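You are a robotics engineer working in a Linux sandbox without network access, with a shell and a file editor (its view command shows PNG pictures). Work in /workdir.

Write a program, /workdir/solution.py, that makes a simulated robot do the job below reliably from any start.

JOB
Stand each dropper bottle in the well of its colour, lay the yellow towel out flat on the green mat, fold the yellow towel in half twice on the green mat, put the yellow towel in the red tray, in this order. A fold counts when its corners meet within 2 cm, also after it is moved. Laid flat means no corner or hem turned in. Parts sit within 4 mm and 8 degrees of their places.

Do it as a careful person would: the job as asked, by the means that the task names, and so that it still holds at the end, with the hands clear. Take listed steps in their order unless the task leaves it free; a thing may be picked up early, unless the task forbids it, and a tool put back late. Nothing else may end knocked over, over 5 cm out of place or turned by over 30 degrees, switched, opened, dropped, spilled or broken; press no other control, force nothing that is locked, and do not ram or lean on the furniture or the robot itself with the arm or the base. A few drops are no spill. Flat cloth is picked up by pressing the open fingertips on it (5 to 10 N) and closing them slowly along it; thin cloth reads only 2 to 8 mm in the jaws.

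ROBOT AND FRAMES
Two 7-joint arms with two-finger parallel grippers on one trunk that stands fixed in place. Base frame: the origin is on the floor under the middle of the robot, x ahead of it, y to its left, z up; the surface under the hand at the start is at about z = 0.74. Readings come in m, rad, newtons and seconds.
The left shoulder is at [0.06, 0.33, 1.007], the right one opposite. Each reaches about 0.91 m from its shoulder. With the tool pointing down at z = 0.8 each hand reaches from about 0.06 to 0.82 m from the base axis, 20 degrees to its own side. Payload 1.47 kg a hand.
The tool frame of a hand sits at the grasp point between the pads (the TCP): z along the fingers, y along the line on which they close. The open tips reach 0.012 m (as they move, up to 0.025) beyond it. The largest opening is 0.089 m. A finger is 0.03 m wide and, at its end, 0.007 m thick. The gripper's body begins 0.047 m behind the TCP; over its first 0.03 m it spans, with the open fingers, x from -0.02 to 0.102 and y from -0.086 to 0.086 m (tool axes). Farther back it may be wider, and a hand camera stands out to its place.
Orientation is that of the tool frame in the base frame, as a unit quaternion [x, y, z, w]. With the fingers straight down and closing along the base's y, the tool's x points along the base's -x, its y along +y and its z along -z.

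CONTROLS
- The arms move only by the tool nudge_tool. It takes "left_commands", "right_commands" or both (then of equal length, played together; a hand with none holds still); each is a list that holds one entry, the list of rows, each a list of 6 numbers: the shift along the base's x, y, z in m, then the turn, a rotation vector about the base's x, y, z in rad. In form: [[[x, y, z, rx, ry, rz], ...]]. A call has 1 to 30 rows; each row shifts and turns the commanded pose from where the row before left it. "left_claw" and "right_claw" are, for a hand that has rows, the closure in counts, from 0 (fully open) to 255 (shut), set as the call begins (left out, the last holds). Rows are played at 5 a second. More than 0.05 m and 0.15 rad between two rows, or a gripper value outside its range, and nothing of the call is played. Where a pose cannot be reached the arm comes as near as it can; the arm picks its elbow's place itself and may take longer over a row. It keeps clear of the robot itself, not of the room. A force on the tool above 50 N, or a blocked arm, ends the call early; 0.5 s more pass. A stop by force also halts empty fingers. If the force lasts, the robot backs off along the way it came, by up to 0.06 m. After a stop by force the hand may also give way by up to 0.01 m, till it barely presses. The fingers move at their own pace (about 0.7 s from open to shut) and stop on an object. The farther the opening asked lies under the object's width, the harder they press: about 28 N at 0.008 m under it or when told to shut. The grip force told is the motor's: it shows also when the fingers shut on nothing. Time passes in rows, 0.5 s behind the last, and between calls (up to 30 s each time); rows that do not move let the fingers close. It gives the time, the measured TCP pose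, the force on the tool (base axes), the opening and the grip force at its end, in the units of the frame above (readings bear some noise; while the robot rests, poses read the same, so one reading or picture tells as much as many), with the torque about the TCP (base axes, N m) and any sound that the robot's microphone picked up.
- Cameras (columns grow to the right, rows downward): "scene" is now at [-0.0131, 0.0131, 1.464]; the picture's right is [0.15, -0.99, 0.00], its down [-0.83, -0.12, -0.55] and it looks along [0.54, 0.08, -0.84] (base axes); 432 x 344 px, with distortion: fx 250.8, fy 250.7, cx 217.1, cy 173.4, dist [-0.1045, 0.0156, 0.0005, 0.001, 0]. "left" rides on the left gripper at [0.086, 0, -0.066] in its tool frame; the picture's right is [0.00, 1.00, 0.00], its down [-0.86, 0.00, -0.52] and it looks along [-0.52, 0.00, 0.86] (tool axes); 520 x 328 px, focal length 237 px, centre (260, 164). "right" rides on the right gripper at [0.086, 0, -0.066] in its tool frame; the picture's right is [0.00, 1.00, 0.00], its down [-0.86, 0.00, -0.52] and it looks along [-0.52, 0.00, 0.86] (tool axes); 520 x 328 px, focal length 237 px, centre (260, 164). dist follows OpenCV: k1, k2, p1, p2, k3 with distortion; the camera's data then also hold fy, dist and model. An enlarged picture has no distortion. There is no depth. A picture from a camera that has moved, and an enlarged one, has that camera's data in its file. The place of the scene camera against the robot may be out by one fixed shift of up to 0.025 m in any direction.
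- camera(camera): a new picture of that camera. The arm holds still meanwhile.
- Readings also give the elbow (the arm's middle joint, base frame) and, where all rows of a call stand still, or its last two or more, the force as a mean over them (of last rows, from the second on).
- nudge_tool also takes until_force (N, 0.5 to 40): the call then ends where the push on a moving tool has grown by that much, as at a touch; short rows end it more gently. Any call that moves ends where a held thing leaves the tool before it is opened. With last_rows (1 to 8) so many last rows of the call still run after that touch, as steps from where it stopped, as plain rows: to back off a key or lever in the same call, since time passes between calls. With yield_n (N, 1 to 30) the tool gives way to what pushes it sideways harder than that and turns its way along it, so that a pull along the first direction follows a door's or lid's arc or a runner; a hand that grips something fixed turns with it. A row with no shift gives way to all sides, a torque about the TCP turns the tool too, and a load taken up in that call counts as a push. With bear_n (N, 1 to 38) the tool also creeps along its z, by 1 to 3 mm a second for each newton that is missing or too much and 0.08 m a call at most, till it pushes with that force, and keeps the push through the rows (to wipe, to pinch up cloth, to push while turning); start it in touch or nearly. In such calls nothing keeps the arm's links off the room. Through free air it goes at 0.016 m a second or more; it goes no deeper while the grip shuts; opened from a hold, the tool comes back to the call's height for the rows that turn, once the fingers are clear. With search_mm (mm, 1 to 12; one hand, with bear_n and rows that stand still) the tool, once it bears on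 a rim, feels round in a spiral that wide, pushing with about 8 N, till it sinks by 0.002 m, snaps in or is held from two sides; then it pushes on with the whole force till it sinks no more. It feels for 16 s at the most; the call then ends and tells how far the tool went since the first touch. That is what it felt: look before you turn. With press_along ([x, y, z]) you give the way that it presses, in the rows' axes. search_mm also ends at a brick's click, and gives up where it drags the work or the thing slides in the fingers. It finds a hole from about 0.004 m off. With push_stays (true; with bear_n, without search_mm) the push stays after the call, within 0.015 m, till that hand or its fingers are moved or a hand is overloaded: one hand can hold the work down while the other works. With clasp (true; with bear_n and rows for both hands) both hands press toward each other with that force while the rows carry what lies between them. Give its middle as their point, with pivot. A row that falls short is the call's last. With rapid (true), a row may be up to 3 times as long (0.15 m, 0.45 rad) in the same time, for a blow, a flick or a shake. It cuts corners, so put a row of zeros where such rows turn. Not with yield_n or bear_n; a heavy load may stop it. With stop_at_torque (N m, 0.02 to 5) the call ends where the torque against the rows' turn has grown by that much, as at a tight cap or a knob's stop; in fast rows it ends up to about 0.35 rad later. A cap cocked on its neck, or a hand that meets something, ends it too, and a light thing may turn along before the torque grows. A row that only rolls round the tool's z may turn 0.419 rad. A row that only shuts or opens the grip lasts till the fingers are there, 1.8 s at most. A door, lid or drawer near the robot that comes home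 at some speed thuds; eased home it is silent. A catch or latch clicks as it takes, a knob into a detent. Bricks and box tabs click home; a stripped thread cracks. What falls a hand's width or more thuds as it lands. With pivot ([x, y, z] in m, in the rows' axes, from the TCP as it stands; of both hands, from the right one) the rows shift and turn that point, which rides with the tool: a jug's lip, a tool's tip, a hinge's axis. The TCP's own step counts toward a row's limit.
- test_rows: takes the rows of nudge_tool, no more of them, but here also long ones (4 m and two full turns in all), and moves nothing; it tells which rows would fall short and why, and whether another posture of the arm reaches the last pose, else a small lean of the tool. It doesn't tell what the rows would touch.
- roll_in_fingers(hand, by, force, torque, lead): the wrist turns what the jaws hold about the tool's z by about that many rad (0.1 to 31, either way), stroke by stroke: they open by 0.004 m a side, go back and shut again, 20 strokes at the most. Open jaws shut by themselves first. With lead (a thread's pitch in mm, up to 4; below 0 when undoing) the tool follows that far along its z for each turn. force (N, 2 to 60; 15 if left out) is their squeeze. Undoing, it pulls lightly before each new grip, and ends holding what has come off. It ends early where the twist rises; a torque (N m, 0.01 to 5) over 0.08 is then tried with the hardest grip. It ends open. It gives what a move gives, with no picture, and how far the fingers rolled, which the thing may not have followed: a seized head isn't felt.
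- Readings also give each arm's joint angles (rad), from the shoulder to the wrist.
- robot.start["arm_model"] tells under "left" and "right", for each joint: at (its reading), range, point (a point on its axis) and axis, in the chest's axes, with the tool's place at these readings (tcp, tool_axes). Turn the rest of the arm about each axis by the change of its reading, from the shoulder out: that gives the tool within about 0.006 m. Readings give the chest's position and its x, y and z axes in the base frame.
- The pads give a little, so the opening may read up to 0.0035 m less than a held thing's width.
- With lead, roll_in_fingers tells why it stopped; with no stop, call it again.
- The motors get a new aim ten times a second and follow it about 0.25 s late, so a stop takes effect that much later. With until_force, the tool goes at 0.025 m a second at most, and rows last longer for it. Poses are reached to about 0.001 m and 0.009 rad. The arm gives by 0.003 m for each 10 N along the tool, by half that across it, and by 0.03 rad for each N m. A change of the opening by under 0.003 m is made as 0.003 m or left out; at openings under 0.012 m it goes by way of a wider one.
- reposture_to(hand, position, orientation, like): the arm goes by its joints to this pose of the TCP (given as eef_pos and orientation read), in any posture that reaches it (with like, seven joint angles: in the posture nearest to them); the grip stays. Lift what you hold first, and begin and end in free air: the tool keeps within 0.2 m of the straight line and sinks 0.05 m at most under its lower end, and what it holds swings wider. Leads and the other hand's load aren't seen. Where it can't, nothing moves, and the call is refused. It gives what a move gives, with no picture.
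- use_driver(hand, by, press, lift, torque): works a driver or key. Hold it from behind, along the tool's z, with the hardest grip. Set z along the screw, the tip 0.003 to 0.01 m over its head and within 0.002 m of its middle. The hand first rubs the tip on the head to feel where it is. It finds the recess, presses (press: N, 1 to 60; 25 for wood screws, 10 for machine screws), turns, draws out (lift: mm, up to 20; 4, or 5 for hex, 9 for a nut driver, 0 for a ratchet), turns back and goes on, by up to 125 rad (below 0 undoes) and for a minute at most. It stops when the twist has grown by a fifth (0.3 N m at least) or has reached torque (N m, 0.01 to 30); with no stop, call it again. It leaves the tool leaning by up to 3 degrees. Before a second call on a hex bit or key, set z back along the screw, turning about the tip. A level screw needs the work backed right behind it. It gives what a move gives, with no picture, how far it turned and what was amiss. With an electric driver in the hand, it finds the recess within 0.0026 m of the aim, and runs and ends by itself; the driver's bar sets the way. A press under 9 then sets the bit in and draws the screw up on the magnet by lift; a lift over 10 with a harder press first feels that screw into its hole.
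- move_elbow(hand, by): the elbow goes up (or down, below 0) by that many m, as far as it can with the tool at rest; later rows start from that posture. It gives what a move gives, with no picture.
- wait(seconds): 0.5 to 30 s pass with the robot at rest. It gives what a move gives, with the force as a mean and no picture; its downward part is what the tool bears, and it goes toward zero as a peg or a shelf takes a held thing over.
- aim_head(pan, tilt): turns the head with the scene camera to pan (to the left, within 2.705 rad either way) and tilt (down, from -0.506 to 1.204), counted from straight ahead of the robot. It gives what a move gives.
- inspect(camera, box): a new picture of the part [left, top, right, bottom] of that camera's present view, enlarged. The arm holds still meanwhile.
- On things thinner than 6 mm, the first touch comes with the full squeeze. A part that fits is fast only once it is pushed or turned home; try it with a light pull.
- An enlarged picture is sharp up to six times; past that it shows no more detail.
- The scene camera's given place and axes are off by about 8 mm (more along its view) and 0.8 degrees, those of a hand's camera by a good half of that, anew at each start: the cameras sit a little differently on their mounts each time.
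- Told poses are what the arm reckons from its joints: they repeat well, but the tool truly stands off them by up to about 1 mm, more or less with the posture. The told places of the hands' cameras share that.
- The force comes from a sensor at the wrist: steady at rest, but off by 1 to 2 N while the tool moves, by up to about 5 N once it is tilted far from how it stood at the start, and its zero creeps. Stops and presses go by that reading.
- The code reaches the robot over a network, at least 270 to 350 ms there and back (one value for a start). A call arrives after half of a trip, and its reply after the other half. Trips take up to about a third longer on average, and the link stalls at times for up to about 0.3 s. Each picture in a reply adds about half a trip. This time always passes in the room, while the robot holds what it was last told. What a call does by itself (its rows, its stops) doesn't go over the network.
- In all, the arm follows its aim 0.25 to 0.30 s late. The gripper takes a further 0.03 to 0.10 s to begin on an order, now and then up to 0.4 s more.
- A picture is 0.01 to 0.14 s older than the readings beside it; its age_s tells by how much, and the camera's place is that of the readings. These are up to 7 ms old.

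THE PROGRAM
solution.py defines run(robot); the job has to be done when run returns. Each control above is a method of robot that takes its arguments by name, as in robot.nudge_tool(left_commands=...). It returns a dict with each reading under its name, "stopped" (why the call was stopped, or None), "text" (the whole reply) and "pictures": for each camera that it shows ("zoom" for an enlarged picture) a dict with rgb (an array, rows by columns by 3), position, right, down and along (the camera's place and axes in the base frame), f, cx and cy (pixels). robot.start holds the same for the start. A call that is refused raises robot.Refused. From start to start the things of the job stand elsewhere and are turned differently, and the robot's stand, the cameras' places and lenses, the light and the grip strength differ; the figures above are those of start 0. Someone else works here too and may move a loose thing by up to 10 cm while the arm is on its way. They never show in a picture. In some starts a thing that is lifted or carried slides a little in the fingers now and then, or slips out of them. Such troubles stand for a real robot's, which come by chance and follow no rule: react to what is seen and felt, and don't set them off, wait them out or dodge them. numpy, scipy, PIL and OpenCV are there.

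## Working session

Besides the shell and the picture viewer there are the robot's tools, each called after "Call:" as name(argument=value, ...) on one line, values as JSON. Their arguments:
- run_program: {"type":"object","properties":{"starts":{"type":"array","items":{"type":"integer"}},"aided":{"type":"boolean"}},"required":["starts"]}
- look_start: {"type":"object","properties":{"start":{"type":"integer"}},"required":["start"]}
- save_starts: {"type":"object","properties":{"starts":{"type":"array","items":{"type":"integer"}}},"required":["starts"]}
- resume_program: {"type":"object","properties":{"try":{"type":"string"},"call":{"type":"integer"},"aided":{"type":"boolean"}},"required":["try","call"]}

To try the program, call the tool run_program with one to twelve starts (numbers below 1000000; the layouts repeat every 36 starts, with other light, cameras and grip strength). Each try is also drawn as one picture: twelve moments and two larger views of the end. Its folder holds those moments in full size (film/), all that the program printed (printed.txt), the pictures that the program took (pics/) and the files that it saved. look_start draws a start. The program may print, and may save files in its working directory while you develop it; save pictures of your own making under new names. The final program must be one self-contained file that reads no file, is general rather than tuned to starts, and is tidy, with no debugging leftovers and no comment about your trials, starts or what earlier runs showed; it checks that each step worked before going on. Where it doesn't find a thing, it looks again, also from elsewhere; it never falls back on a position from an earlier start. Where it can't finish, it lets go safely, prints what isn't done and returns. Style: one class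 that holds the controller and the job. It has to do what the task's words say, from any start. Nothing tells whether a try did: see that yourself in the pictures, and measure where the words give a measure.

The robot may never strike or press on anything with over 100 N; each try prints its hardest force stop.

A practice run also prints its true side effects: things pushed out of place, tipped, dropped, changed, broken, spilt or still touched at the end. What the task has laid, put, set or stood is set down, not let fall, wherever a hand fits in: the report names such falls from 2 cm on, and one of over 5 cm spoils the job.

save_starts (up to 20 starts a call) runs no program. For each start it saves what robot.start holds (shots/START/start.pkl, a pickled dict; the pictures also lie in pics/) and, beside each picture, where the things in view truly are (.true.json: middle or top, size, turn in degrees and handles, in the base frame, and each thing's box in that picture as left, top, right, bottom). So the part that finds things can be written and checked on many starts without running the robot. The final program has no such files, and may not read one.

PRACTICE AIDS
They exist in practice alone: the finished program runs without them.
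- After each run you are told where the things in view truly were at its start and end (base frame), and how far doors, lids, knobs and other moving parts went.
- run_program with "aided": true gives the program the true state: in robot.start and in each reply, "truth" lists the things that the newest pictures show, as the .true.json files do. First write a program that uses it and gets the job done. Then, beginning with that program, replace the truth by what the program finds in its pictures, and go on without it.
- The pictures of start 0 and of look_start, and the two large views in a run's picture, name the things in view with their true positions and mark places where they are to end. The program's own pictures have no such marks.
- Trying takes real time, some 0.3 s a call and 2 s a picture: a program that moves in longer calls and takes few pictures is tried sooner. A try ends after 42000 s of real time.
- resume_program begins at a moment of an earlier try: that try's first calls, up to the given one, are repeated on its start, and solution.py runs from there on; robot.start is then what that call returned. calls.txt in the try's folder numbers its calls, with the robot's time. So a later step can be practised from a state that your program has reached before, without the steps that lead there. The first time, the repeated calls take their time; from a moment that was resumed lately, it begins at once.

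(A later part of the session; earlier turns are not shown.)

```bash
cd /workdir; cat src/head.py src/core.py
```

```text
"""Racks the dropper bottles, then spreads the towel, folds it twice and puts it in the tray."""
from itertools import combinations, product

import cv2
import numpy as np
from scipy import ndimage
from scipy.optimize import least_squares, linear_sum_assignment, minimize
from scipy.spatial.transform import Rotation

HANDS = ('left', 'right')
SIDE = {'left': 1.0, 'right': -1.0}
UP = np.array([0.0, 0.0, 1.0])
RED, GREEN, BLUE = range(3)
JAW_SPAN = 0.089
CAMERA_AT = np.array([0.086, 0.0, -0.066])  # in the tool frame
SIGHT = 0.32                                # tool tilt at which its camera has a clear view straight down
# Balls that enclose a hand: x, y, z in the tool frame, and radius.
HAND_BALLS = np.array([
    [0, 0, -0.02, 0.022], [0, 0.035, -0.06, 0.022], [0, -0.035, -0.06, 0.022],
    [0, 0.025, -0.1, 0.036], [0, -0.025, -0.1, 0.036], [0, 0, -0.15, 0.045],
    [-0.05, 0, -0.11, 0.028], [0.086, 0, -0.068, 0.022], [0.06, 0, -0.1, 0.015]])
# The middles of the wells' rings, from the middle of the stand's foot, lowest row first.
WELLS = np.array([(x, y, z) for x, z, count in ((-0.046, 0.0238, 3), (0.0, 0.0397, 4), (0.046, 0.0556, 4))
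                  for y in 0.042 * (np.arange(count) - (count - 1) / 2)])
RING_RADIUS = 0.0189
WELL_DEPTH = 0.016
STAND_HALF = np.array([0.069, 0.085])
# A bottle's outline (foot, both flanks, top): height, radius, and angle round its axis from the seen side.
BOTTLE_OUTLINE = np.array([
    [(0.0, 0.0125, angle) for angle in np.linspace(-1.1, 1.1, 6)],
    *([(height, 0.0125, side) for height in (0.002, 0.007, 0.012, 0.038, 0.042, 0.046)] for side in (-1.57, 1.57)),
    [(height, radius, side * angle) for side in (-1, 1)
     for height, radius, angle in ((0.046, 0.0125, 2.0), (0.063, 0.0086, 1.7), (0.064, 0.0086, 2.3))]])
BOTTLE_FLANKS = np.array([(height, 0.0125, side) for height in np.linspace(0.012, 0.046, 8) for side in (-1.57, 1.57)])
BOTTLE_TOP = np.array([(height, radius, angle) for height, radius, count in ((0.064, 0.0086, 24), (0.077, 0.003, 10))
                       for angle in np.arange(count) * 2 * np.pi / count])
BOTTLE_HEIGHT = 0.077
CAP_FOOT = 0.054                             # height on a bottle at which the finger tips grip its cap
CAP_OPENING = 0.032
TOWEL_SIDE = 0.3
PINCH = 0.05                                 # opening for a pinch of cloth
PINCH_INSET = 0.039                          # of a pinch's middle from the hem
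CREASE_PINCH = 0.043
TRAY_SIDE = 0.216
TRAY_HEIGHT = 0.028


class Job:
    """The controller of the two arms, and the job done with it."""

    def __init__(self, robot):
        self.robot = robot
        self.state = robot.start
        self.model = {hand: self.read_model(hand) for hand in HANDS}
        self.mount = {hand: np.eye(4) for hand in HANDS}
        self.lens = {hand: self.read_lens(hand) for hand in HANDS}
        self.table_z = 0.74
        self.mat_z = 0.742
        self.wall_y = self.model['left']['point'][0, 1] + 0.16  # taken as near until it is seen
        self.front_x = 0.0
        self.boxes = {}                                          # to keep clear of: centre, yaw, half sides, height
        self.wood = None
        self.mat = self.mat_size = self.mat_yaw = None
        self.stand = self.stand_yaw = self.well_colours = None
        self.feet = {}
        self.refuted = []
        self.racked = []
        self.held = None                                         # the held bottle's foot, in the tool frame
        self.tray = self.tray_yaw = None

    # ------------------------------------------------------------------ poses

    @staticmethod
    def frame(place, yaw=0.0, tilt=0.0):
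        """Tool pointing down, its camera side towards yaw, its fingers tilted that way."""
        pose = np.eye(4)
        pose[:3, :3] = Rotation.from_euler('ZYX', [yaw, -tilt, np.pi]).as_matrix()
        pose[:3, 3] = place
        return pose

    @staticmethod
    def moved(pose, shift=(0, 0, 0), turn=(0, 0, 0), to=None):
        """The pose shifted (or put at a place) and turned about the base's axes."""
        new = pose.copy()
        new[:3, :3] = Rotation.from_rotvec(turn).as_matrix() @ pose[:3, :3]
        new[:3, 3] = (pose[:3, 3] if to is None else np.asarray(to)) + shift
        return new

    @staticmethod
    def step(a, b):
        """Shift and rotation vector from pose(s) a to pose(s) b."""
        turn = Rotation.from_matrix(b[..., :3, :3] @ np.swapaxes(a[..., :3, :3], -1, -2))
        return np.concatenate([b[..., :3, 3] - a[..., :3, 3], turn.as_rotvec()], -1)

    @staticmethod
    def unit(vector):
        return vector / (np.linalg.norm(vector, axis=-1, keepdims=True) + 1e-12)

    @staticmethod
    def heading(vector):
        return np.arctan2(vector[1], vector[0])

    @staticmethod
    def towards(angle):
        return np.array([np.cos(angle), np.sin(angle)])

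    @staticmethod
    def wrapped(angle):
        return (angle + np.pi) % (2 * np.pi) - np.pi

    def beyond(self, points, centre, yaw, half):
        """How far points lie outside a level rectangle, along each of its two axes."""
        axes = np.array([self.towards(yaw), self.towards(yaw + np.pi / 2)])
        return np.abs((points[..., :2] - centre[:2]) @ axes.T) - half

    @staticmethod
    def tip_reach(opening):
        """How far the finger tips stand beyond the TCP."""
        return 0.025 - 0.013 * (opening / JAW_SPAN) ** 3

    def pose(self, hand):
        pose = np.eye(4)
        pose[:3, :3] = Rotation.from_quat(self.state[hand + '_orientation']).as_matrix()
        pose[:3, 3] = self.state[hand + '_eef_pos']
        return pose

    def joints(self, hand):
        return np.array(self.state[hand + '_joint angles'])

    def width(self, hand):
        return self.state[hand + '_width']

    def force(self, hand):
        return np.array(self.state[hand + '_ft_force'])

    # ------------------------------------------------------------- kinematics

    def read_model(self, hand):
        start = self.robot.start
        model = {key: np.array(value, float) for key, value in start['arm_model'][hand].items()}
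        model['point'] += start['chest position']
        model['tcp'] += start['chest position']
        model['axis'] = self.unit(model['axis'])
        model['tool_axes'] = Rotation.from_matrix(model['tool_axes'].T).as_matrix()
        return model

    def forward(self, hand, q):
        """Joint points, joint axes and tool poses for a stack of postures."""
        model = self.model[hand]
        turn, shift = np.tile(np.eye(3), (len(q), 1, 1)), np.zeros((len(q), 3))
        points, axes = np.zeros((2, len(q), 7, 3))
        for j in range(7):
            points[:, j] = turn @ model['point'][j] + shift
            axes[:, j] = turn @ model['axis'][j]
            spin = Rotation.from_rotvec(axes[:, j] * (q[:, [j]] - model['at'][j])).as_matrix()
            turn = spin @ turn
            shift = np.einsum('nij,nj->ni', spin, shift - points[:, j]) + points[:, j]
        tool = np.tile(np.eye(4), (len(q), 1, 1))
        tool[:, :3, :3] = turn @ model['tool_axes']
        tool[:, :3, 3] = turn @ model['tcp'] + shift
        return points, axes, tool

    def inverse(self, hand, q, poses, swivel=None, rounds=3):
        """Postures near q for the poses, and the misses. Swivel swings the elbow inwards."""
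        low, high = self.model[hand]['range'].T
        scale = np.array([1, 1, 1, 0.3, 0.3, 0.3])
        for _ in range(rounds):
            points, axes, tool = self.forward(hand, q)
            error = self.step(tool, poses) * scale
            miss = np.linalg.norm(error, axis=1)
            slope = np.concatenate([np.cross(axes, tool[:, None, :3, 3] - points), axes], 2) * scale
            if swivel is not None:
                line = self.unit(points[:, 4] - points[:, 0])
                inward = self.unit(np.cross(line, UP)) * SIDE[hand]
                upward = np.cross(inward, line) * SIDE[hand]
                a, b = (((points[:, 3] - points[:, 0]) * v).sum(1, keepdims=True) for v in (inward, upward))
                across = (inward * b - upward * a) / (a * a + b * b)
                swing = (np.cross(axes, points[:, [3]] - points) * across[:, None]).sum(2, keepdims=True)
                swing[:, 3:] = 0
                slope = np.concatenate([slope, 0.1 * swing], 2)
                error = np.c_[error, 0.1 * (swivel - np.arctan2(a, b)[:, 0])]
            normal = slope.transpose(0, 2, 1) @ slope + 1e-4 * np.eye(error.shape[1])
            change = (slope @ np.linalg.solve(normal, error[..., None]))[..., 0]
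            change *= np.minimum(1, 0.4 / (np.abs(change).max(1, keepdims=True) + 1e-9))
            q = np.clip(q + change, low, high)
        return q, miss

    def follow(self, hand, q, paths, parts=6):
        """The postures an arm runs through along straight paths, and its worst miss."""
        trail, worst = [q], np.zeros(len(q))
        for k in range(paths.shape[1] - 1):
            step = self.step(paths[:, k], paths[:, k + 1])
            for share in np.arange(1, parts + 1) / parts:
                poses = paths[:, k].copy()
                poses[:, :3, 3] += share * step[:, :3]
                poses[:, :3, :3] = Rotation.from_rotvec(share * step[:, 3:]).as_matrix() @ poses[:, :3, :3]
                q, miss = self.inverse(hand, q, poses, rounds=4)
                worst = np.maximum(worst, miss)
                trail.append(q)
        return np.stack(trail, 1), worst

    def balls(self, hand, q):
        """Balls (x, y, z, radius) around an arm: base to forearm, wrist, then hand."""
        points, axes, tool = self.forward(hand, q.reshape(-1, 7))
        shoulder, elbow, wrist, flange = (points[:, j] for j in (0, 3, 4, 6))
        hub, bulge, back, cheek = (SIDE[hand] * axes[:, j] for j in (1, 3, 4, 5))
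        arm = [(shoulder - 0.2 * UP, 0.065), (shoulder - 0.1 * UP, 0.065), (shoulder, 0.065),
               (shoulder + 0.055 * hub, 0.06), ((shoulder + elbow) / 2, 0.06), (elbow, 0.06),
               (elbow + 0.08 * bulge, 0.062), (wrist + 0.27 * back + 0.055 * bulge, 0.062),
               (wrist + 0.17 * back, 0.055), (wrist + 0.08 * back + 0.04 * cheek, 0.045),
               (wrist + 0.055 * cheek, 0.05), (wrist, 0.05), (flange - 0.11 * tool[:, :3, 2], 0.045),
               (flange - 0.04 * tool[:, :3, 2], 0.045)]
        arm += [(tool[:, :3, :3] @ ball[:3] + tool[:, :3, 3], ball[3]) for ball in HAND_BALLS]
        balls = np.stack([np.c_[centre, np.full(len(centre), radius)] for centre, radius in arm], 1)
        return balls.reshape(q.shape[:-1] + balls.shape[1:])

    @staticmethod
    def gap(a, b):
        """The least distance between two sets of balls."""
        a, b = a[..., :, None, :], b[..., None, :, :]
        return (np.linalg.norm(a[..., :3] - b[..., :3], axis=-1) - a[..., 3] - b[..., 3]).min((-1, -2))

    @staticmethod
    def squeeze(room, least, easy):
        """A cost that is zero with easy room, one with the least, and prohibitive below."""
        return np.clip((easy - room) / (easy - least), 0, None) ** 2 + 100 * (room < least)

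    def strain(self, hand, q, balls):
        """The cost of postures for being near joint limits, the room or the robot itself."""
        low, high = self.model[hand]['range'].T
        centres, radii = balls[..., :3], balls[..., 3]
        cost = self.squeeze(np.minimum(q - low, high - q).min(-1), 0.15, 0.75)
        cost += self.squeeze(q[..., 3], 0.6, 0.9)
        cost += self.squeeze(self.gap(balls[..., :5, :], balls[..., 9:, :]), 0.005, 0.04)
        mast = np.linalg.norm(centres[..., :2] - [-0.04, 0], axis=-1) - radii - 0.05
        cost += self.squeeze(mast.min(-1), 0.0, 0.03)
        cost += self.squeeze((centres[..., 4:, 2] - radii[..., 4:]).min(-1) - self.table_z, 0.003, 0.01)
        cost += self.squeeze(self.wall_y - (centres[..., 1] + radii).max(-1), 0.004, 0.035)
        cost += self.squeeze(self.elbow_room(balls), 0.012, 0.06)
        for *rectangle, height in self.boxes.values():
            outside = np.concatenate([self.beyond(centres, *rectangle), centres[..., 2:] - self.table_z - height], -1)
            cost += self.squeeze((np.linalg.norm(np.maximum(outside, 0), axis=-1) - radii).min(-1), 0.002, 0.015)
        return cost

    def elbow_room(self, balls):
        """How far an elbow stays from the wall; it swings unforeseeably once over the shoulder."""
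        limit = min(self.wall_y, self.model['left']['point'][0, 1] + 0.17)
        return limit - (balls[..., 5:9, 1] + balls[..., 5:9, 3]).max(-1)

    def in_reach(self, hand, pose):
        """The pose, its tool tipped away from the shoulder as far as the reach demands."""
        shoulder = self.model[hand]['point'][0]
        axis = self.unit(np.cross(pose[:3, 3] - shoulder, UP))
        for angle in np.arange(0, 1.4, 0.05):
            tipped = self.moved(pose, turn=axis * angle)
            along = tipped[:3, 2]
            span = tipped[:3, 3] - 0.247 * along - shoulder
            if np.hypot(span @ along, np.linalg.norm(np.cross(span, along)) - 0.076) < 0.615:
                break
        return tipped

    # --------------------------------------------------------------- planning

    def rate(self, hand, paths, costs):
        """Rates each path from several postures; the first of each is the one rows lead to."""
        paths, now = np.array(paths), self.joints(hand)
        count = len(paths)
        lead = np.stack([np.tile(self.pose(hand), (count, 1, 1)), paths[:, 0]], 1)
        by_rows, miss = self.follow(hand, np.tile(now, (count, 1)), lead, parts=10)
        entries, misses = [by_rows], [miss]
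        swivels = (0.35, 0.7, 1.05) if hand == 'left' else (-0.4, 0.0, 0.5)
        for swivel, bend in product(swivels, (-1, 1)):
            seed = np.array([1.4 * bend * np.sign(swivel), 0.6 * bend, -1.4 * bend * np.sign(swivel), 1.9, 0, 1.3, 0])
            q, miss = self.inverse(hand, np.tile(seed, (count, 1)), paths[:, 0], swivel, rounds=18)
            entries.append(now + np.linspace(0, 1, 11)[:, None] * (q - now)[:, None])
            misses.append(miss)
        entry, miss = np.concatenate(entries), np.concatenate(misses)
        index = np.tile(np.arange(count), len(entries))
        by_joints = np.arange(len(index)) >= count
        keep = miss < 0.002
        entry, index, by_joints = entry[keep], index[keep], by_joints[keep]
        if not len(index):
            return []
        trail, miss = self.follow(hand, entry[:, -1], paths[index])
        balls, entry_balls = self.balls(hand, trail), self.balls(hand, entry)
        on_entry = self.strain(hand, entry, entry_balls)
        heights = entry_balls[:, :, -len(HAND_BALLS), 2]
        sag = heights[:, [0, -1]].min(1) - heights.min(1)
        cost = (np.asarray(costs)[index] + self.strain(hand, trail, balls).max(1) + 100 * (miss > 0.002)
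                + 0.3 * np.maximum(on_entry.max(1) - on_entry[:, 0], 0) + 30 * (sag > 0.035)
                + 0.15 * by_joints + 0.02 * np.abs(entry[:, -1] - now).sum(1))
        return [dict(index=index[k], path=paths[index[k]], posture=entry[k, -1], by_joints=by_joints[k],
                     cost=cost[k], balls=balls[k], entry=entry_balls[k]) for k in np.argsort(cost)[:40]]

    def plan(self, choices):
        """Picks for each hand one of its (paths, costs), clear of the other arm; None if none is."""
        rated = {hand: [option for option in self.rate(hand, *choices[hand]) if option['cost'] < 25]
                 for hand in choices}
        best, least = None, 25.0
        for options in product(*rated.values()):
            plan = dict(zip(rated, options))
            cost = sum(option['cost'] for option in options)
            if cost >= least:
                continue
            left, right = (plan.get(hand) or dict.fromkeys(
                ('entry', 'balls'), self.balls(hand, self.joints(hand)[None])) for hand in HANDS)
            cost += self.squeeze(self.gap(left['balls'], right['balls']).min(), 0.004, 0.04)
            left_first = min(self.gap(left['entry'], right['entry'][:1]).min(),
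                             self.gap(left['entry'][-1:], right['entry']).min())
            right_first = min(self.gap(left['entry'][:1], right['entry']).min(),
                              self.gap(left['entry'], right['entry'][-1:]).min())
            cost += 0.3 * self.squeeze(max(left_first, right_first), 0.004, 0.04)
            if cost < least:
                order = HANDS if left_first > right_first else HANDS[::-1]
                best, least = {hand: plan[hand] for hand in order if hand in plan}, cost
        return best

    def enter(self, plan, opening=None):
        """Brings the hands to the first poses of a plan, in the planned postures."""
        for hand, option in plan.items():
            first = option['path'][0]
            if option['by_joints']:
                self.reposture(hand, first, option['posture'])
            if not self.move({hand: [first]}, opening=opening):
                return False
        return True

    def travel(self, hand, poses, costs=None, opening=None):
        """Takes a free hand to the easiest of the poses."""
        plan = self.plan({hand: ([[pose] for pose in poses], costs or [0.0] * len(poses))})
        return plan is not None and self.enter(plan, opening)

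    # ----------------------------------------------------------------- motion

    def call(self, control, **arguments):
        reply = getattr(self.robot, control)(**arguments)
        if 'left_eef_pos' in reply:
            self.state = reply
        return reply

    def reposture(self, hand, pose, posture):
        try:
            self.call('reposture_to', hand=hand, position=pose[:3, 3].tolist(), like=posture.tolist(),
                      orientation=Rotation.from_matrix(pose[:3, :3]).as_quat().tolist())
        except self.robot.Refused:
            return False
        return not self.state['stopped']

    def play(self, rows, opening=None, **options):
        """Plays rows for one or both hands; False if a call was cut short."""
        for first in range(0, len(next(iter(rows.values()))), 30):
            arguments = dict(options)
            for hand in rows:
                arguments[hand + '_commands'] = [np.asarray(rows[hand][first:first + 30], float).tolist()]
                if opening is not None:
                    arguments[hand + '_claw'] = int(np.clip(round(255 * (1 - opening / JAW_SPAN)), 0, 255))
            reply = self.call('nudge_tool', **arguments)
            if reply['stopped'] or 'out of reach' in reply['text']:
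                return False
        return True

    def shun_wall(self, path):
        """Swings the left elbow inwards first where a path would take it close to the wall."""
        pose, now = self.pose('left'), self.joints('left')[None]
        for swivel in (None, 0.5, 0.8, 1.1):
            posture = now if swivel is None else self.inverse('left', now, pose[None], swivel, rounds=18)[0]
            trail, _ = self.follow('left', posture, np.array([[pose, *path]]))
            if self.elbow_room(self.balls('left', trail)).min() > 0.005:
                if swivel is not None:
                    self.reposture('left', pose, posture[0])
                return

    def move(self, paths, speed=0.24, settle=0, **options):
        """Moves the hands together in straight lines through their poses."""
        if 'left' in paths and self.pose('left')[2, 3] > self.table_z + 0.07 and not self.holds_bottle():
            self.shun_wall(paths['left'])
        steps = {hand: self.step(np.array([self.pose(hand), *path[:-1]]), np.array(path))
                 for hand, path in paths.items()}
        stack = np.array(list(steps.values()))
        counts = np.maximum(np.linalg.norm(stack[..., :3], axis=-1) / (0.2 * speed),
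                            np.linalg.norm(stack[..., 3:], axis=-1) / 0.14).max(0)
        counts = np.maximum(np.ceil(counts), 1).astype(int)
        rows = {hand: np.r_[np.repeat(step / counts[:, None], counts, 0), np.zeros((settle, 6))]
                for hand, step in steps.items()}
        return self.play(rows, **options)

    def leave(self, paths, speed=0.1):
        """Moves hands away from what they have let go of, also where its leaving ends a call."""
        for k in range(len(next(iter(paths.values())))):
            leg = {hand: path[k:k + 1] for hand, path in paths.items()}
            if not self.move(leg, speed) and 'left the tool' in self.state['text']:
                self.move(leg, speed)

    def shift(self, hands, by, **options):
        return self.move({hand: [self.moved(self.pose(hand), by)] for hand in hands}, **options)

    def stay(self, hands, rows=1, **options):
        return self.play({hand: np.zeros((rows, 6)) for hand in hands}, **options)

    def park(self, hand):
        """Lifts a free hand and takes it to its own side, out of the other's way."""
        self.rise([hand])
        place = np.array([0.33, 0.3 if hand == 'left' else -0.4, 1.08])
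        if np.linalg.norm(self.pose(hand)[:3, 3] - place) > 0.02:
            self.travel(hand, [self.frame(place, yaw) for yaw in (0.0, -0.6, 0.6)], [0.0, 0.1, 0.1])

    def rise(self, hands, height=0.2):
        low = [hand for hand in hands if self.pose(hand)[2, 3] < self.table_z + height - 0.01]
        if low:
            tops = {hand: self.moved(self.pose(hand), to=[*self.pose(hand)[:2, 3], self.table_z + height])
                    for hand in low}
            self.move({hand: [self.in_reach(hand, top)] for hand, top in tops.items()})

    def unfold_arms(self):
        """Swings the left elbow away from the wall, then turns both hands' cameras outwards."""
        self.shun_wall([self.moved(self.pose('left'), [0, 0.02, 0])])
        self.park('right')
        self.park('left')
```

```bash
cd /workdir; cat src/vision.py src/survey.py
```

```text
    # ----------------------------------------------------------------- vision

    def shoot(self, camera, box=None):
        """A new picture, with its camera's told frame (right, down, along, place)."""
        if box is None:
            picture = self.call('camera', camera=camera)['pictures'][camera]
        else:
            picture = self.call('inspect', camera=camera, box=[int(v) for v in box])['pictures']['zoom']
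        told = np.eye(4)
        told[:3, :3] = Rotation.from_matrix(
            np.column_stack([picture[key] for key in ('right', 'down', 'along')])).as_matrix()
        told[:3, 3] = picture['position']
        return dict(picture, told=told, camera=camera, tones=self.tones(picture['rgb']))

    def eye(self, picture):
        """Where the picture's camera truly stood."""
        return picture['told'] @ self.mount.get(picture['camera'], np.eye(4))

    def project(self, picture, points):
        eye = self.eye(picture)
        local = (np.asarray(points) - eye[:3, 3]) @ eye[:3, :3]
        flat = local[..., :2] / np.maximum(local[..., 2:], 1e-3)
        if 'dist' in picture:
            radius = np.minimum((flat ** 2).sum(-1, keepdims=True), 3.0)
            flat = flat * (1 + picture['dist'][0] * radius + picture['dist'][1] * radius ** 2)
        return flat * picture['f'] + [picture['cx'] - 0.5, picture['cy'] - 0.5]

    def cast(self, picture, pixels, height):
        """Where the rays through pixels of an undistorted picture meet a level plane."""
        eye = self.eye(picture)
        flat = (np.asarray(pixels, float) - [picture['cx'] - 0.5, picture['cy'] - 0.5]) / picture['f']
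        rays = np.concatenate([flat, np.ones(flat.shape[:-1] + (1,))], -1) @ eye[:3, :3].T
        return eye[:3, 3] + rays * (height - eye[2, 3]) / rays[..., 2:]

    def sample(self, picture, points, layer='rgb'):
        """The picture's colours or tones at points in space; NaN where it does not show them."""
        image = np.asarray(picture[layer], np.float32)
        pixels = self.project(picture, points).astype(np.float32)
        grid = pixels.reshape(-1, pixels.shape[-2], 2)
        values = cv2.remap(image, grid[..., 0], grid[..., 1], cv2.INTER_LINEAR,
                           borderMode=cv2.BORDER_CONSTANT, borderValue=(np.nan,) * 4)
        return values.reshape(pixels.shape[:-1] + image.shape[2:])

    @staticmethod
    def tones(colours):
        """Colours in a form to which light and shade matter little."""
        logs = np.log(np.maximum(np.float32(colours), 0) + 8)
        return logs - 0.65 * logs.mean(-1, keepdims=True)

    def in_sight(self, picture, points):
        """Which points a hand camera's plain picture shows clear of its rim and the open fingers."""
        u, v = np.moveaxis(self.project(picture, points) - [picture['cx'], picture['cy']], -1, 0)
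        return ((np.abs(u) < picture['cx'] - 4) & (np.abs(v) < picture['cy'] - 4)
                & ((v < 0.18 * picture['f']) | (np.abs(u) < 0.3 * picture['f'])))

    @staticmethod
    def grid(centre, half, cell, height):
        """Points of a level raster: rows run along x, columns along y."""
        half = np.broadcast_to(half, 2)
        x, y = (centre[k] + np.arange(-half[k], half[k], cell) for k in (0, 1))
        return np.stack([*np.meshgrid(x, y, indexing='ij'), np.full((len(x), len(y)), height)], -1)

    def vantage(self, target, distance, yaw, tilt):
        """The tool pose whose camera has the target in the clear part of its view."""
        pose = self.frame(target, yaw, tilt)
        sight = np.array([-np.sin(SIGHT), 0, np.cos(SIGHT)])
        return self.moved(pose, -pose[:3, :3] @ (CAMERA_AT + distance * sight))

    def look_at(self, hand, target, distance, yaws=(0.0,), tilts=(SIGHT,)):
        """Aims a hand's camera, preferring the yaws and tilts named first."""
        choices = list(product(enumerate(yaws), enumerate(tilts)))
        poses = [self.vantage(target, distance, yaw, tilt) for (_, yaw), (_, tilt) in choices]
        return self.travel(hand, poses, [0.4 * (i + j) for (i, _), (j, _) in choices], opening=JAW_SPAN)

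    def enlarge(self, hand, points):
        """An enlarged picture of the part of a hand camera's view that holds the points."""
        lens = self.lens[hand]
        told = self.pose(hand) @ lens['told']
        pixels = self.project(dict(lens, told=told), points).reshape(-1, 2)
        size = np.array(lens['rgb'].shape[1::-1])
        half = size * np.clip((np.ptp(pixels, axis=0) / size).max() / 2, 1 / 12, 1 / 2)
        middle = np.clip((pixels.min(0) + pixels.max(0)) / 2, half, size - half)
        return self.shoot(hand, [*(middle - half), *(middle + half)])

    def read_lens(self, hand):
        """A hand camera's data, with its told frame in the tool's."""
        picture = self.shoot(hand)
        return dict(picture, told=np.linalg.inv(self.pose(hand)) @ picture['told'])

    # ----------------------------------------------------------------- survey

    @staticmethod
    def ratio(colours, a, b):
        """How much one colour channel outweighs another, from -1 to 1."""
        return (colours[..., a] - colours[..., b]) / (colours[..., a] + colours[..., b] + 6)

    @staticmethod
    def largest(mask):
        """The largest patch of a mask, its holes filled."""
        labels, count = ndimage.label(mask)
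        if not count:
            return mask
        return ndimage.binary_fill_holes(labels == 1 + np.argmax(np.bincount(labels.ravel())[1:]))

    @staticmethod
    def rectangle(points):
        """Centre, sides and yaw (within 45 degrees) of the least rectangle around points."""
        centre, sides, angle = cv2.minAreaRect(np.float32(points[:, :2] * 1000))
        quarters = round(angle / 90)
        sides = sides[::-1] if quarters % 2 else sides
        return np.array(centre) / 1000, np.array(sides) / 1000, np.radians(angle - 90 * quarters)

    def spot_mat(self, picture):
        """Finds the mat roughly."""
        points = self.grid([0.6, 0.1], [0.55, 0.7], 0.004, self.mat_z)
        colours = self.sample(picture, points)
        green = (self.ratio(colours, GREEN, RED) > 0.12) & (self.ratio(colours, GREEN, BLUE) > -0.02)
        green = self.largest(ndimage.binary_opening(ndimage.binary_closing(green), iterations=3))
        if green.sum() * 0.004 ** 2 < 0.04:
            return False
        self.mat, self.mat_size, self.mat_yaw = self.rectangle(points[green])
        return True

    def mat_edges(self, picture, reach):
        """Pixels on the mat's four edges, and for each the number of its edge."""
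        found, sides = [], []
        across = np.arange(-reach - 0.006, reach + 0.006, 0.0005)
        for side in range(4):
            out = self.towards(self.mat_yaw + side * np.pi / 2)
            along = np.linspace(-0.47, 0.47, 30)[:, None] * self.mat_size[1 - side % 2] * [-out[1], out[0]]
            places = (self.mat + along)[:, None] + (self.mat_size[side % 2] / 2 + across)[:, None] * out
            points = np.concatenate([places, np.full(places.shape[:2] + (1,), self.mat_z)], -1)
            for line, colours in zip(points, self.sample(picture, points)):
                green = np.nan_to_num(self.ratio(colours, GREEN, RED))
                k = 12 + np.argmax(np.convolve(green, np.repeat([-1, 1], 12), 'valid')[:-1])
                inner, outer = colours[k - 12:k - 6].mean(0), colours[k + 6:k + 12].mean(0)
                if (self.ratio(inner, GREEN, RED) > 0.1 and outer[RED] > 1.5 * inner[RED]
                        and -0.25 < self.ratio(outer, GREEN, RED) < -0.02):
                    share = (outer[RED] - colours[k - 6:k + 6, RED]) / (outer[RED] - inner[RED])
                    offset = np.clip(share, 0, 1).sum() - 6.5
                    found.append(self.project(picture, line[k] + offset * (line[1] - line[0])))
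                    sides.append(side)
        return np.reshape(found, (-1, 2)), np.array(sides, int)

    def calibrate(self, pictures):
        """Fits the mat and how the hand cameras truly sit to the mat's edges in all pictures."""
        def adopt(values):
            self.mat, self.mat_size, self.mat_yaw, self.mat_z = values[:2], values[2:4], values[4], values[5]
            for hand, error in zip(HANDS, values[6:].reshape(2, 6)):
                self.mount[hand] = self.moved(np.eye(4), error[:3], error[3:])

        def misfit(values):
            adopt(values)
            errors = [values[6:] / np.tile(np.repeat([0.005, 0.008], 3), 2), (values[:6] - guess) / 0.05]
            for picture, (pixels, sides) in zip(pictures, edges):
                points = self.cast(picture, pixels, self.mat_z)
                out = self.towards(self.mat_yaw + sides * np.pi / 2).T
                errors.append((((points[:, :2] - self.mat) * out).sum(1) - self.mat_size[sides % 2] / 2) / 0.002)
            return np.concatenate(errors)

        guess = np.r_[self.mat, self.mat_size, self.mat_yaw, self.mat_z]
        values = np.r_[guess, np.zeros(12)]
        for reach in (0.06, 0.02, 0.004):
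            edges = [self.mat_edges(picture, reach) for picture in pictures]
            fit = least_squares(misfit, values, loss='soft_l1', f_scale=0.5, x_scale=0.01)
            values = fit.x
            adopt(values)
        self.table_z = self.mat_z - 0.002
        return np.median(np.abs(fit.fun[18:])) * 0.002 if len(fit.fun) > 60 else np.inf

    def table_edge(self, pictures, way):
        """How far from the mat's middle the table ends in a direction; None if no end shows."""
        runs = np.arange(self.mat_size.max() / 2 + 0.004, 0.62, 0.002)
        places = self.mat + runs[:, None, None] * way + np.linspace(-0.15, 0.15, 31)[:, None] * [-way[1], way[0]]
        points = np.concatenate([places, np.full(places.shape[:2] + (1,), self.table_z)], -1)
        wood = np.hstack([np.where(self.in_sight(picture, points), self.ratio(self.sample(picture, points), RED, BLUE), np.nan)
                          for picture in pictures])
        wood = np.ma.median(np.ma.masked_invalid(wood), 1).filled(np.nan)
        drop = np.nan_to_num(np.convolve(wood, np.repeat([-1, 1], 6) / 6, 'valid'))
        return runs[drop.argmax() + 6] if drop.max() > 0.08 else None

    def survey(self):
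        """Finds the mat, the wall and the table's front, and calibrates both hand cameras on the way."""
        self.unfold_arms()
        for pan, tilt in ((None, None), (0.1, 0.95), (-0.4, 0.9), (0.5, 0.9)):
            if pan is not None:
                self.call('aim_head', pan=pan, tilt=tilt)
            if self.spot_mat(self.shoot('scene')):
                break
        else:
            return False
        pictures = []
        for hand in ('right', 'left'):
            for (x, y), distance, yaws, tilts in (
                    ((0, 0.12), 0.42, (0,), (SIGHT, 0.55, 0.8)),
                    ((0.08, -0.1), 0.33, (-1.4, -1.0, -0.6), (SIGHT, 0.6)),
                    ((0.08, 0.0), 0.3, (0,), (0.9, 0.7, 0.5)),
                    ((-0.08, 0.0), 0.3, (1.4, 1.0, 0.6), (SIGHT, 0.6)),
                    ((0.1, 0.18), 0.28, (0, -0.3), (SIGHT, 0.55, 0.8))):
                target = [*(self.mat + [x, y * SIDE[hand]]), self.mat_z]
                if self.look_at(hand, target, distance, np.multiply(yaws, SIDE[hand]), tilts):
                    pictures.append(self.shoot(hand))
            if hand == 'right':
                self.park(hand)
        if self.calibrate(pictures) > 0.0015:
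            return False
        left, front = (self.table_edge(pictures, np.array(way)) for way in ((0, 1), (-1, 0)))
        if left:
            self.wall_y = self.mat[1] + left + 0.017
        self.front_x = self.mat[0] - (front or self.mat_size[0] / 2)
        return True
```

```bash
cd /workdir; cat src/bottles.py
```

```text
    # ------------------------------------------- seeing the stand and bottles

    def wells(self, stand=None, yaw=None):
        """The middles of the rings round the wells."""
        stand, yaw = (self.stand, self.stand_yaw) if stand is None else (stand, yaw)
        return Rotation.from_rotvec(yaw * UP).apply(WELLS) + stand

    def ring_map(self, picture, points):
        """How well a plain ring is centred on each point of a level raster of 1 mm, and its colour."""
        tones = self.sample(picture, points, 'tones')
        radii = np.hypot(*np.mgrid[-22:23, -22:23])

        def mean(image, inner, outer):
            band = np.float32((radii >= inner) & (radii <= outer))
            return cv2.filter2D(np.nan_to_num(image), -1, band / band.sum())

        ring = mean(tones, 14.5, 18)
        blotchy = np.sqrt(np.maximum((mean(tones ** 2, 14.5, 18) - ring ** 2).sum(-1), 0))
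        contrast = np.minimum(*(np.linalg.norm(ring - mean(tones, *band), axis=-1) for band in ((9, 12), (20, 22))))
        return np.maximum(contrast - blotchy, 0) / (contrast + 0.05), ring

    def spot_stand(self, pictures, least):
        """Finds the stand roughly by its pattern of rings, of which so many must show at least."""
        centre, maps = self.mat + [0.1, 0.25], np.zeros((len(WELLS), 300, 300), np.float32)
        for picture, height in product(pictures, set(WELLS[:, 2])):
            rings, tones = self.ring_map(picture, self.grid(centre, 0.2995, 0.001, self.table_z + height))
            for well in np.flatnonzero(WELLS[:, 2] == height):
                unlike = 0 if self.well_colours is None else np.linalg.norm(tones - self.tones(self.well_colours[well]), axis=-1)
                maps[well] += cv2.dilate(rings / (1 + (unlike / 0.3) ** 4), np.ones((3, 3)))[::2, ::2]
        best, found = least * len(pictures), None
        for yaw in np.radians(np.arange(-180, 180, 2)):
            shifts = np.round(self.wells(np.zeros(3), yaw)[:, :2] / 0.002).astype(int)
            total = sum(np.roll(rings, -shift, (0, 1)) for rings, shift in zip(maps, shifts))
            if total.max() > best:
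                best, cell = total.max(), np.array(np.unravel_index(total.argmax(), total.shape))
                found = np.array([*(centre - 0.2995 + 0.002 * cell), self.table_z]), yaw
        if found:
            self.stand, self.stand_yaw = found
        return bool(found)

    def ring_fit(self, picture, centres, gap):
        """For sets of ring middles, the contrast across the rings' outer edges."""
        radial = np.c_[self.towards(np.arange(32) * np.pi / 16).T, np.zeros(32)]
        inner, outer = (self.sample(picture, centres[..., None, :] + (RING_RADIUS + by) * radial, 'tones')
                        for by in (-gap, gap))
        return np.nan_to_num(np.sqrt(np.linalg.norm(inner - outer, axis=-1))).mean((-1, -2))

    def fit_stand(self, pictures):
        """Makes the stand's rough place exact."""
        def misfit(values, gap):
            centres = self.wells([*values[:2], self.table_z], 10 * values[2])
            return -sum(self.ring_fit(picture, centres, gap) for picture in pictures)

        values = np.r_[self.stand[:2], self.stand_yaw / 10]
        for gap in (0.003, 0.0015, 0.0007):
            simplex = values + np.r_[np.zeros((1, 3)), gap * np.eye(3)]
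            values = minimize(misfit, values, (gap,), 'Nelder-Mead', options=dict(initial_simplex=simplex, xatol=2e-5)).x
        self.stand, self.stand_yaw = np.array([*values[:2], self.table_z]), 10 * values[2]

    def ring_colours(self, pictures):
        """The colours that the pictures show on the rings; NaN where they show none."""
        bands = self.wells()[:, None] + 0.0163 * np.c_[self.towards(np.arange(32) * np.pi / 16).T, np.zeros(32)]
        colours = np.hstack([self.sample(picture, bands) for picture in pictures])
        return np.ma.median(np.ma.masked_invalid(colours), 1).filled(np.nan)

    def at_stand(self, points, margin):
        return (self.beyond(points, self.stand, self.stand_yaw, STAND_HALF) < margin).all(-1)

    def on_bottles(self, picture, feet, axes, spots, out=0.0):
        """Spots (height, radius, angle) on bottles with these feet and axes, moved outwards by out."""
        axes = np.broadcast_to(axes, feet.shape)[:, None]
        sight = self.eye(picture)[:3, 3] - feet[:, None]
        front = self.unit(sight - (sight * axes).sum(-1, keepdims=True) * axes)
        heights, radii, angles = np.reshape(spots, (-1, 3)).T[..., None]
        radial = np.cos(angles) * front + np.sin(angles) * np.cross(axes, front)
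        return feet[:, None] + (heights - 0.7 * out * (heights == 0)) * axes + (radii + out) * radial

    def bottle_fit(self, picture, feet, axes=UP):
        """How well a shape of one colour stands out at each of the feet, and its colour."""
        core = [(0.04, 0.0125, 0), (0.047, 0.012, 0), (0.057, 0.0086, 0)]
        colours = np.median(self.sample(picture, self.on_bottles(picture, feet, axes, core), 'tones'), 1)
        within, without = (
            np.linalg.norm(self.sample(picture, self.on_bottles(picture, feet, axes, BOTTLE_OUTLINE, out), 'tones')
                           - colours[:, None], axis=-1) for out in (-0.0045, 0.003))
        parts = np.nan_to_num((without - within) / (without + within + 0.15)).reshape(len(feet), 4, -1).mean(2)
        return (parts.mean(1) + parts.min(1)) / 2, colours

    def edge_fit(self, picture, feet, axes, spots, gap=0.0005):
        """The contrast across the outline of a bottle at each of the feet."""
        inner, outer = (self.sample(picture, self.on_bottles(picture, feet, axes, spots, out), 'tones')
                        for out in (-gap, gap))
        return np.nan_to_num(np.sqrt(np.linalg.norm(inner - outer, axis=-1))).mean(1)

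    def mismatch(self, colour):
        """How unlike a bottle's colour is to that of each well; its flanks get less light."""
        return np.linalg.norm(self.tones(0.8 * self.well_colours - 13) - colour, axis=-1)

    def spot_bottles(self, pictures, points):
        """Feet, fits and colours of whatever looks like a standing bottle on a raster, in the two clearest views."""
        for picture in pictures:
            if 'fits' not in picture:
                picture['fits'] = np.concatenate([self.bottle_fit(picture, rows.reshape(-1, 3))[0]
                                                  for rows in np.array_split(points, 12)]).reshape(points.shape[:2])
        fits = np.sort([ndimage.maximum_filter(picture['fits'], 2) for picture in pictures], 0)[-2:].sum(0)
        fits[self.at_stand(points, 0.008) | (points[..., 1] > self.wall_y - 0.015) | (points[..., 0] < self.front_x + 0.008)] = 0
        for foot in self.refuted:
            fits[np.linalg.norm(points - foot, axis=-1) < 0.012] = 0
        found = []
        while len(found) < 22 and fits.max() > 0.3:
            foot = points[np.unravel_index(fits.argmax(), fits.shape)]
            fits[np.linalg.norm(points - foot, axis=-1) < 0.023] = 0
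            feet = self.grid(foot, 0.004, 0.001, self.table_z).reshape(-1, 3)
            fit, colours = map(np.array, zip(*(self.bottle_fit(picture, feet) for picture in pictures)))
            best = np.sort(fit, 0)[-2:].sum(0).argmax()
            clearest = np.argsort(-fit[:, best])[:2]
            found.append((feet[best], fit[clearest, best].mean(), np.nan_to_num(colours[clearest, best]).mean(0)))
        return found

    def match_bottles(self, found, wells):
        """The foot of the bottle for each of the wells that one is found for."""
        if not found:
            return {}
        costs = np.array([self.mismatch(colour)[wells] - fit for _, fit, colour in found])
        return {wells[k]: found[i][0] for i, k in zip(*linear_sum_assignment(np.minimum(costs, 0.0))) if costs[i, k] < 0.0}

    def unlike_rings(self, pictures):
        """For each ring, how far its colour in the pictures is from that of its well."""
        return np.linalg.norm(self.tones(self.ring_colours(pictures)) - self.tones(self.well_colours), axis=1)

    def check_stand(self):
        """Looks closely at the stand, and reads its wells' colours the first time; False if it is not there."""
        pictures = []
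        for yaws, tilts in (((0, 0.4), (SIGHT, 0.55, 0.8)), ((1.0, 0.6, 1.4), (0.7, 0.9, 0.5))):
            if self.look_at('left', self.stand + 0.04 * UP, 0.25, yaws, tilts):
                pictures.append(self.enlarge('left', self.stand + 1.6 * (self.wells() - self.stand)))
        if not pictures or (self.well_colours is None and not self.spot_stand(pictures, 4.5)):
            return False
        self.fit_stand(pictures)
        if self.well_colours is None:
            self.well_colours = self.ring_colours(pictures)
        return np.median(self.unlike_rings(pictures)) < 0.25

    def survey_stand(self):
        """Finds the stand, also where it has been moved."""
        if self.stand is not None and self.check_stand():
            return True
        return any(self.look_at('left', [*(self.mat + offset), self.table_z], 0.34, (0, 0.4), (SIGHT, 0.55, 0.8))
                   and self.spot_stand([self.shoot('left')], 1.5) and self.check_stand()
                   for offset in ((0.1, 0.25), (-0.1, 0.25), (0.25, 0.15), (0.0, 0.0)))

    def survey_bottles(self, wells):
        """Looks for the bottles of these wells, from more and more places while some are missing."""
        side, near, over = ((1.4, 1.1, 0.8), (0.8, 0.6, 1.0)), ((0.3, 0.0, 0.7), (0.8, 0.6, 1.0)), ((0, 0.4), (-0.1, 0.1, SIGHT))
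        views = [((-0.06, 0.3), 0.36, side), ((-0.08, 0.28), 0.33, near), ((0.08, 0.37), 0.3, near),
                 ((-0.14, 0.3), 0.3, over), ((0.06, 0.38), 0.32, side), ((-0.18, 0.3), 0.3, side),
                 ((0.0, 0.05), 0.36, near), ((0.0, 0.05), 0.36, side), ((0.25, 0.25), 0.34, near), ((0.22, 0.3), 0.34, side)]
        points, pictures = self.grid(self.mat + [0.05, 0.17], [0.33, 0.3], 0.003, self.table_z), []
        self.feet = {}
        for offset, distance, aims in views:
            if self.look_at('left', [*(self.mat + offset), self.table_z + 0.03], distance, *aims):
                pictures.append(self.shoot('left'))
                if len(pictures) > 2:
                    self.feet = self.match_bottles(self.spot_bottles(pictures, points), wells)
                    if len(self.feet) == len(wells):
                        return

    # ---------------------------------------------------- handling the bottles

    def seats(self):
        return self.wells() - WELL_DEPTH * UP

    def cap_pose(self, foot, yaw, tilt, above=0.0):
        """The tool pose that holds the cap of a bottle standing at foot, or so far above it."""
        pose = self.frame(foot + (CAP_FOOT + above) * UP, yaw, tilt)
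        return self.moved(pose, -self.tip_reach(0.017) * pose[:3, 2])

    def finger_room(self, pose, well):
        """How far the open fingers stay from the stand and from all bottles but that of a well."""
        spots = [(x, side * (CAP_OPENING / 2 + thick), z) for side in (-1, 1) for x in (-0.015, 0, 0.015)
                 for thick, z in ((0, 0.025), (0.007, 0.025), (0.014, 0.013), (0.014, 0.0), (0.018, -0.02))]
        points = np.array(spots) @ pose[:3, :3].T + pose[:3, 3]
        others = [foot for k, foot in self.feet.items() if k != well] + [self.seats()[k] for k in self.racked]
        room = 0.05
        for offsets in (points - foot for foot in others):
            radii = np.interp(offsets[:, 2], [0.046, 0.052, 0.064, 0.067, 0.079, 0.09], [0.0125, 0.009, 0.009, 0.004, 0.003, -0.05])
            room = min(room, (np.linalg.norm(offsets[:, :2], axis=1) - radii).min())
        over = points[self.at_stand(points, 0.003)]
        for point in over:
            nearest = self.wells()[np.linalg.norm(self.wells()[:, :2] - point[:2], axis=1).argmin()]
            room = min(room, point[2] - nearest[2])
        return room

    def headroom(self):
        """The height over the table that clears all bottles."""
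        return max([0.0] + [self.seats()[k][2] - self.table_z for k in self.racked]) + BOTTLE_HEIGHT + 0.015

    def bottle_plan(self, well):
        """Plans to lift a bottle by its cap and to lower it into its well."""
        foot, seat, height = self.feet[well], self.seats()[well], self.headroom()

        def easiest(place, tilt, yaws, count):
            costs = [self.squeeze(self.finger_room(self.cap_pose(place, yaw, tilt), well), 0.0015, 0.005)
                     + 0.15 * abs(yaw) for yaw in yaws]
            return sorted(zip(costs, yaws))[:count]

        for tilts, spacing, count in (((0.0, 0.25, 0.5), 30, 7), ((-0.45, -0.2, 0.12, 0.38, 0.6), 20, 18)):
            paths, costs = [], []
            for tilt in tilts:
                for (pick_cost, pick), (drop_cost, drop) in product(
                        easiest(foot, tilt, np.radians(np.arange(-180, 180, spacing)), count),
                        easiest(seat, tilt, np.radians([0, 40, -40, 80, -80]), count // 3)):
                    paths.append([self.cap_pose(foot, pick, tilt, height - 0.04), self.cap_pose(foot, pick, tilt),
                                  self.cap_pose(foot, pick, tilt, height),
                                  self.cap_pose(seat, drop, tilt, height - seat[2] + self.table_z),
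                                  self.cap_pose(seat, drop, tilt)])
                    costs.append(pick_cost + drop_cost + 1.5 * abs(tilt))
            plan = self.plan({'left': (paths, costs)})
            if plan:
                return plan
        return None

    def aim_at_bottle(self, well):
        """The exact foot of a bottle below the hand; None if it is no longer there."""
        foot = self.feet[well]
        picture = self.enlarge('left', foot + np.array(list(product((-0.03, 0.03), (-0.03, 0.03), (0, 0.08)))))
        feet = self.grid(foot, 0.012, 0.001, self.table_z).reshape(-1, 3)
        fit, colours = self.bottle_fit(picture, feet)
        if fit.max() < 0.15 or self.mismatch(colours[fit.argmax()])[well] > 0.4:
            return None
        spots = np.r_[BOTTLE_TOP, BOTTLE_FLANKS]
        foot = feet[np.argmax(fit + 2 * self.edge_fit(picture, feet, UP, spots, 0.001))]
        feet = self.grid(foot, 0.002, 0.0001, self.table_z).reshape(-1, 3)
        return feet[self.edge_fit(picture, feet, UP, spots, 0.0004).argmax()]

    def holds_bottle(self):
        return 0.012 < self.width('left') < 0.027 and self.state['left_grip_force'] > 5

    def held_foot(self):
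        return self.pose('left')[:3, :3] @ self.held + self.pose('left')[:3, 3]

    def aim_at_well(self, well, reach):
        """Corrects the stand's place from a picture of a well, and gives the picture; None if the stand has moved."""
        ring = self.wells()[well]
        picture = self.enlarge('left', np.array(list(product((-0.05, 0.05), (-0.05, 0.05), (0,)))) + [[ring], [self.held_foot()]])
        shifts = self.grid([0, 0], reach, reach / 20, 0).reshape(-1, 1, 3)
        near = np.linalg.norm(self.wells() - ring, axis=1) < 0.06
        fit = self.ring_fit(picture, self.wells()[near] + shifts, reach / 8) + self.ring_fit(picture, ring + shifts, reach / 8)
        self.stand = self.stand + shifts[fit.argmax(), 0]
        unlike = self.unlike_rings([picture])
        self.watch_well(fit.max() / np.median(fit), unlike[near])
        return picture if fit.max() > 1.1 * np.median(fit) and np.sort(unlike[near])[:2].mean() < 0.35 else None

    def sink(self, depth, speed):
        """Lowers the left hand gently; True if what it holds touches on the way."""
        self.shift(['left'], -depth * UP, speed=speed, until_force=3)
        return bool(self.state['stopped'])

    def insert(self, well):
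        """Lowers the held bottle to the floor of its well, feeling round for it if it meets the rim."""
        self.shift(['left'], self.wells()[well] + 0.008 * UP - self.held_foot(), speed=0.15, settle=1)
        picture = self.aim_at_well(well, 0.004)
        if picture is None:
            return False
        across = self.pose('left')[:3, 1]
        ahead, offsets = np.cross(across, UP), np.linspace(-0.0025, 0.0025, 26)
        self.held[1] += offsets[self.edge_fit(picture, self.held_foot() + offsets[:, None] * across, UP, BOTTLE_FLANKS).argmax()]
        ring = self.wells()[well]
        for x, y in ((0, 0), (1, 0), (-1, 0), (0, 1), (0, -1), (2, 0), (-2, 0)):
            over = self.moved(self.pose('left'), ring + 0.0025 * (x * ahead + y * across) - self.held_foot())
            self.move({'left': [self.moved(over, 0.008 * UP)]}, speed=0.05)
            if not self.sink(0.014, 0.012) and not self.sink(WELL_DEPTH - 0.009, 0.025):
                self.sink(0.012, 0.008)
            if not self.holds_bottle():
                return False
            if self.held_foot()[2] < ring[2] - 0.5 * WELL_DEPTH:
                return True
            self.shift(['left'], (ring[2] + 0.008 - self.held_foot()[2]) * UP, speed=0.05)
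        return False

    def release_bottle(self):
        self.stay(['left'], opening=CAP_OPENING)
        rise = max(self.table_z + self.headroom() - self.held_foot()[2] - 0.04, 0.03)
        self.leave({'left': [self.moved(self.pose('left'), rise * UP)]})

    def set_bottle_down(self):
        """Stands the held bottle on a free spot of the mat, to take it anew."""
        self.shift(['left'], (self.table_z + self.headroom() - self.held_foot()[2]) * UP, speed=0.1)
        pose, foot = self.pose('left'), self.held_foot()
        for offset in ((-0.08, 0.08), (0.0, 0.08), (-0.08, 0.0), (0.0, 0.0), (0.08, 0.08), (0.08, 0.0)):
            spot = np.array([*(self.mat + offset), foot[2]])
            path = [self.moved(pose, spot - foot + height * UP) for height in (0, self.mat_z + 0.012 - foot[2])]
            if (all(np.linalg.norm((other - spot)[:2]) > 0.06 for other in self.feet.values())
                    and self.follow('left', self.joints('left')[None], np.array([[pose, *path]]))[1][0] < 0.002):
                self.move({'left': path}, speed=0.15)
                break
        self.sink(self.held_foot()[2] - self.table_z + 0.01, 0.012)
        self.release_bottle()

    def rack_bottle(self, well, plan):
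        """Takes a bottle to its well; False if that fails on the way."""
        if not self.enter(plan, CAP_OPENING):
            return False
        path, foot = plan['left']['path'], self.aim_at_bottle(well)
        if foot is None:
            self.refuted.append(self.feet[well])
            return False
        grip, lifted = (self.moved(pose, foot - self.feet[well]) for pose in path[1:3])
        if not self.move({'left': [self.moved(grip, 0.03 * UP), grip]}, speed=0.1, settle=1):
            return False
        self.stay(['left'], opening=0.01)
        self.held = (foot - self.pose('left')[:3, 3]) @ self.pose('left')[:3, :3] * [1, 0, 1]
        if not (self.holds_bottle() and self.move({'left': [lifted, path[3]]}, speed=0.2, settle=1)
                and self.holds_bottle() and self.aim_at_well(well, 0.006) and self.insert(well)):
            return False
        self.racked.append(well)
        del self.feet[well]
        self.release_bottle()
        return True

    def filled_wells(self):
        """The wells in which a bottle of their colour is seen to stand."""
        pictures = []
        for yaws in ((0.0, 0.3), (1.0, 0.7, 1.3)):
            if self.look_at('left', self.stand + 0.08 * UP, 0.26, yaws, (0.45, SIGHT, 0.6, 0.8)):
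                pictures.append(self.enlarge('left', self.stand + 1.7 * (self.wells() - self.stand) + [[0 * UP], [0.06 * UP]]))
        filled = []
        for well, seat in enumerate(self.seats()):
            feet = self.grid(seat, 0.004, 0.0005, seat[2]).reshape(-1, 3)
            for picture in pictures:
                fit = self.edge_fit(picture, feet, UP, BOTTLE_TOP)
                colour = self.bottle_fit(picture, feet[[fit.argmax()]])[1][0]
                self.watch_filled(well, fit.max() / np.median(fit), self.mismatch(colour))
                if fit.max() > 1.2 * np.median(fit) and self.mismatch(colour)[well] < 0.4:
                    filled.append(well)
                    break
        return filled

    def rack_bottles(self):
        """Stands all bottles in their wells, looking anew whenever something fails."""
        for _ in range(10):
            if not self.survey_stand():
                return False
            self.survey_bottles([well for well in range(len(WELLS)) if well not in self.racked])
            while self.feet:
                well, plan = next(((well, plan) for well in sorted(self.feet) if (plan := self.bottle_plan(well))), (0, None))
                if plan is None or not self.rack_bottle(well, plan):
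                    break
            if self.holds_bottle():
                self.set_bottle_down()
            self.rise(['left'])
            if len(self.racked) == len(WELLS):
                self.racked = self.filled_wells()
                if len(self.racked) == len(WELLS):
                    return True
        return False
```

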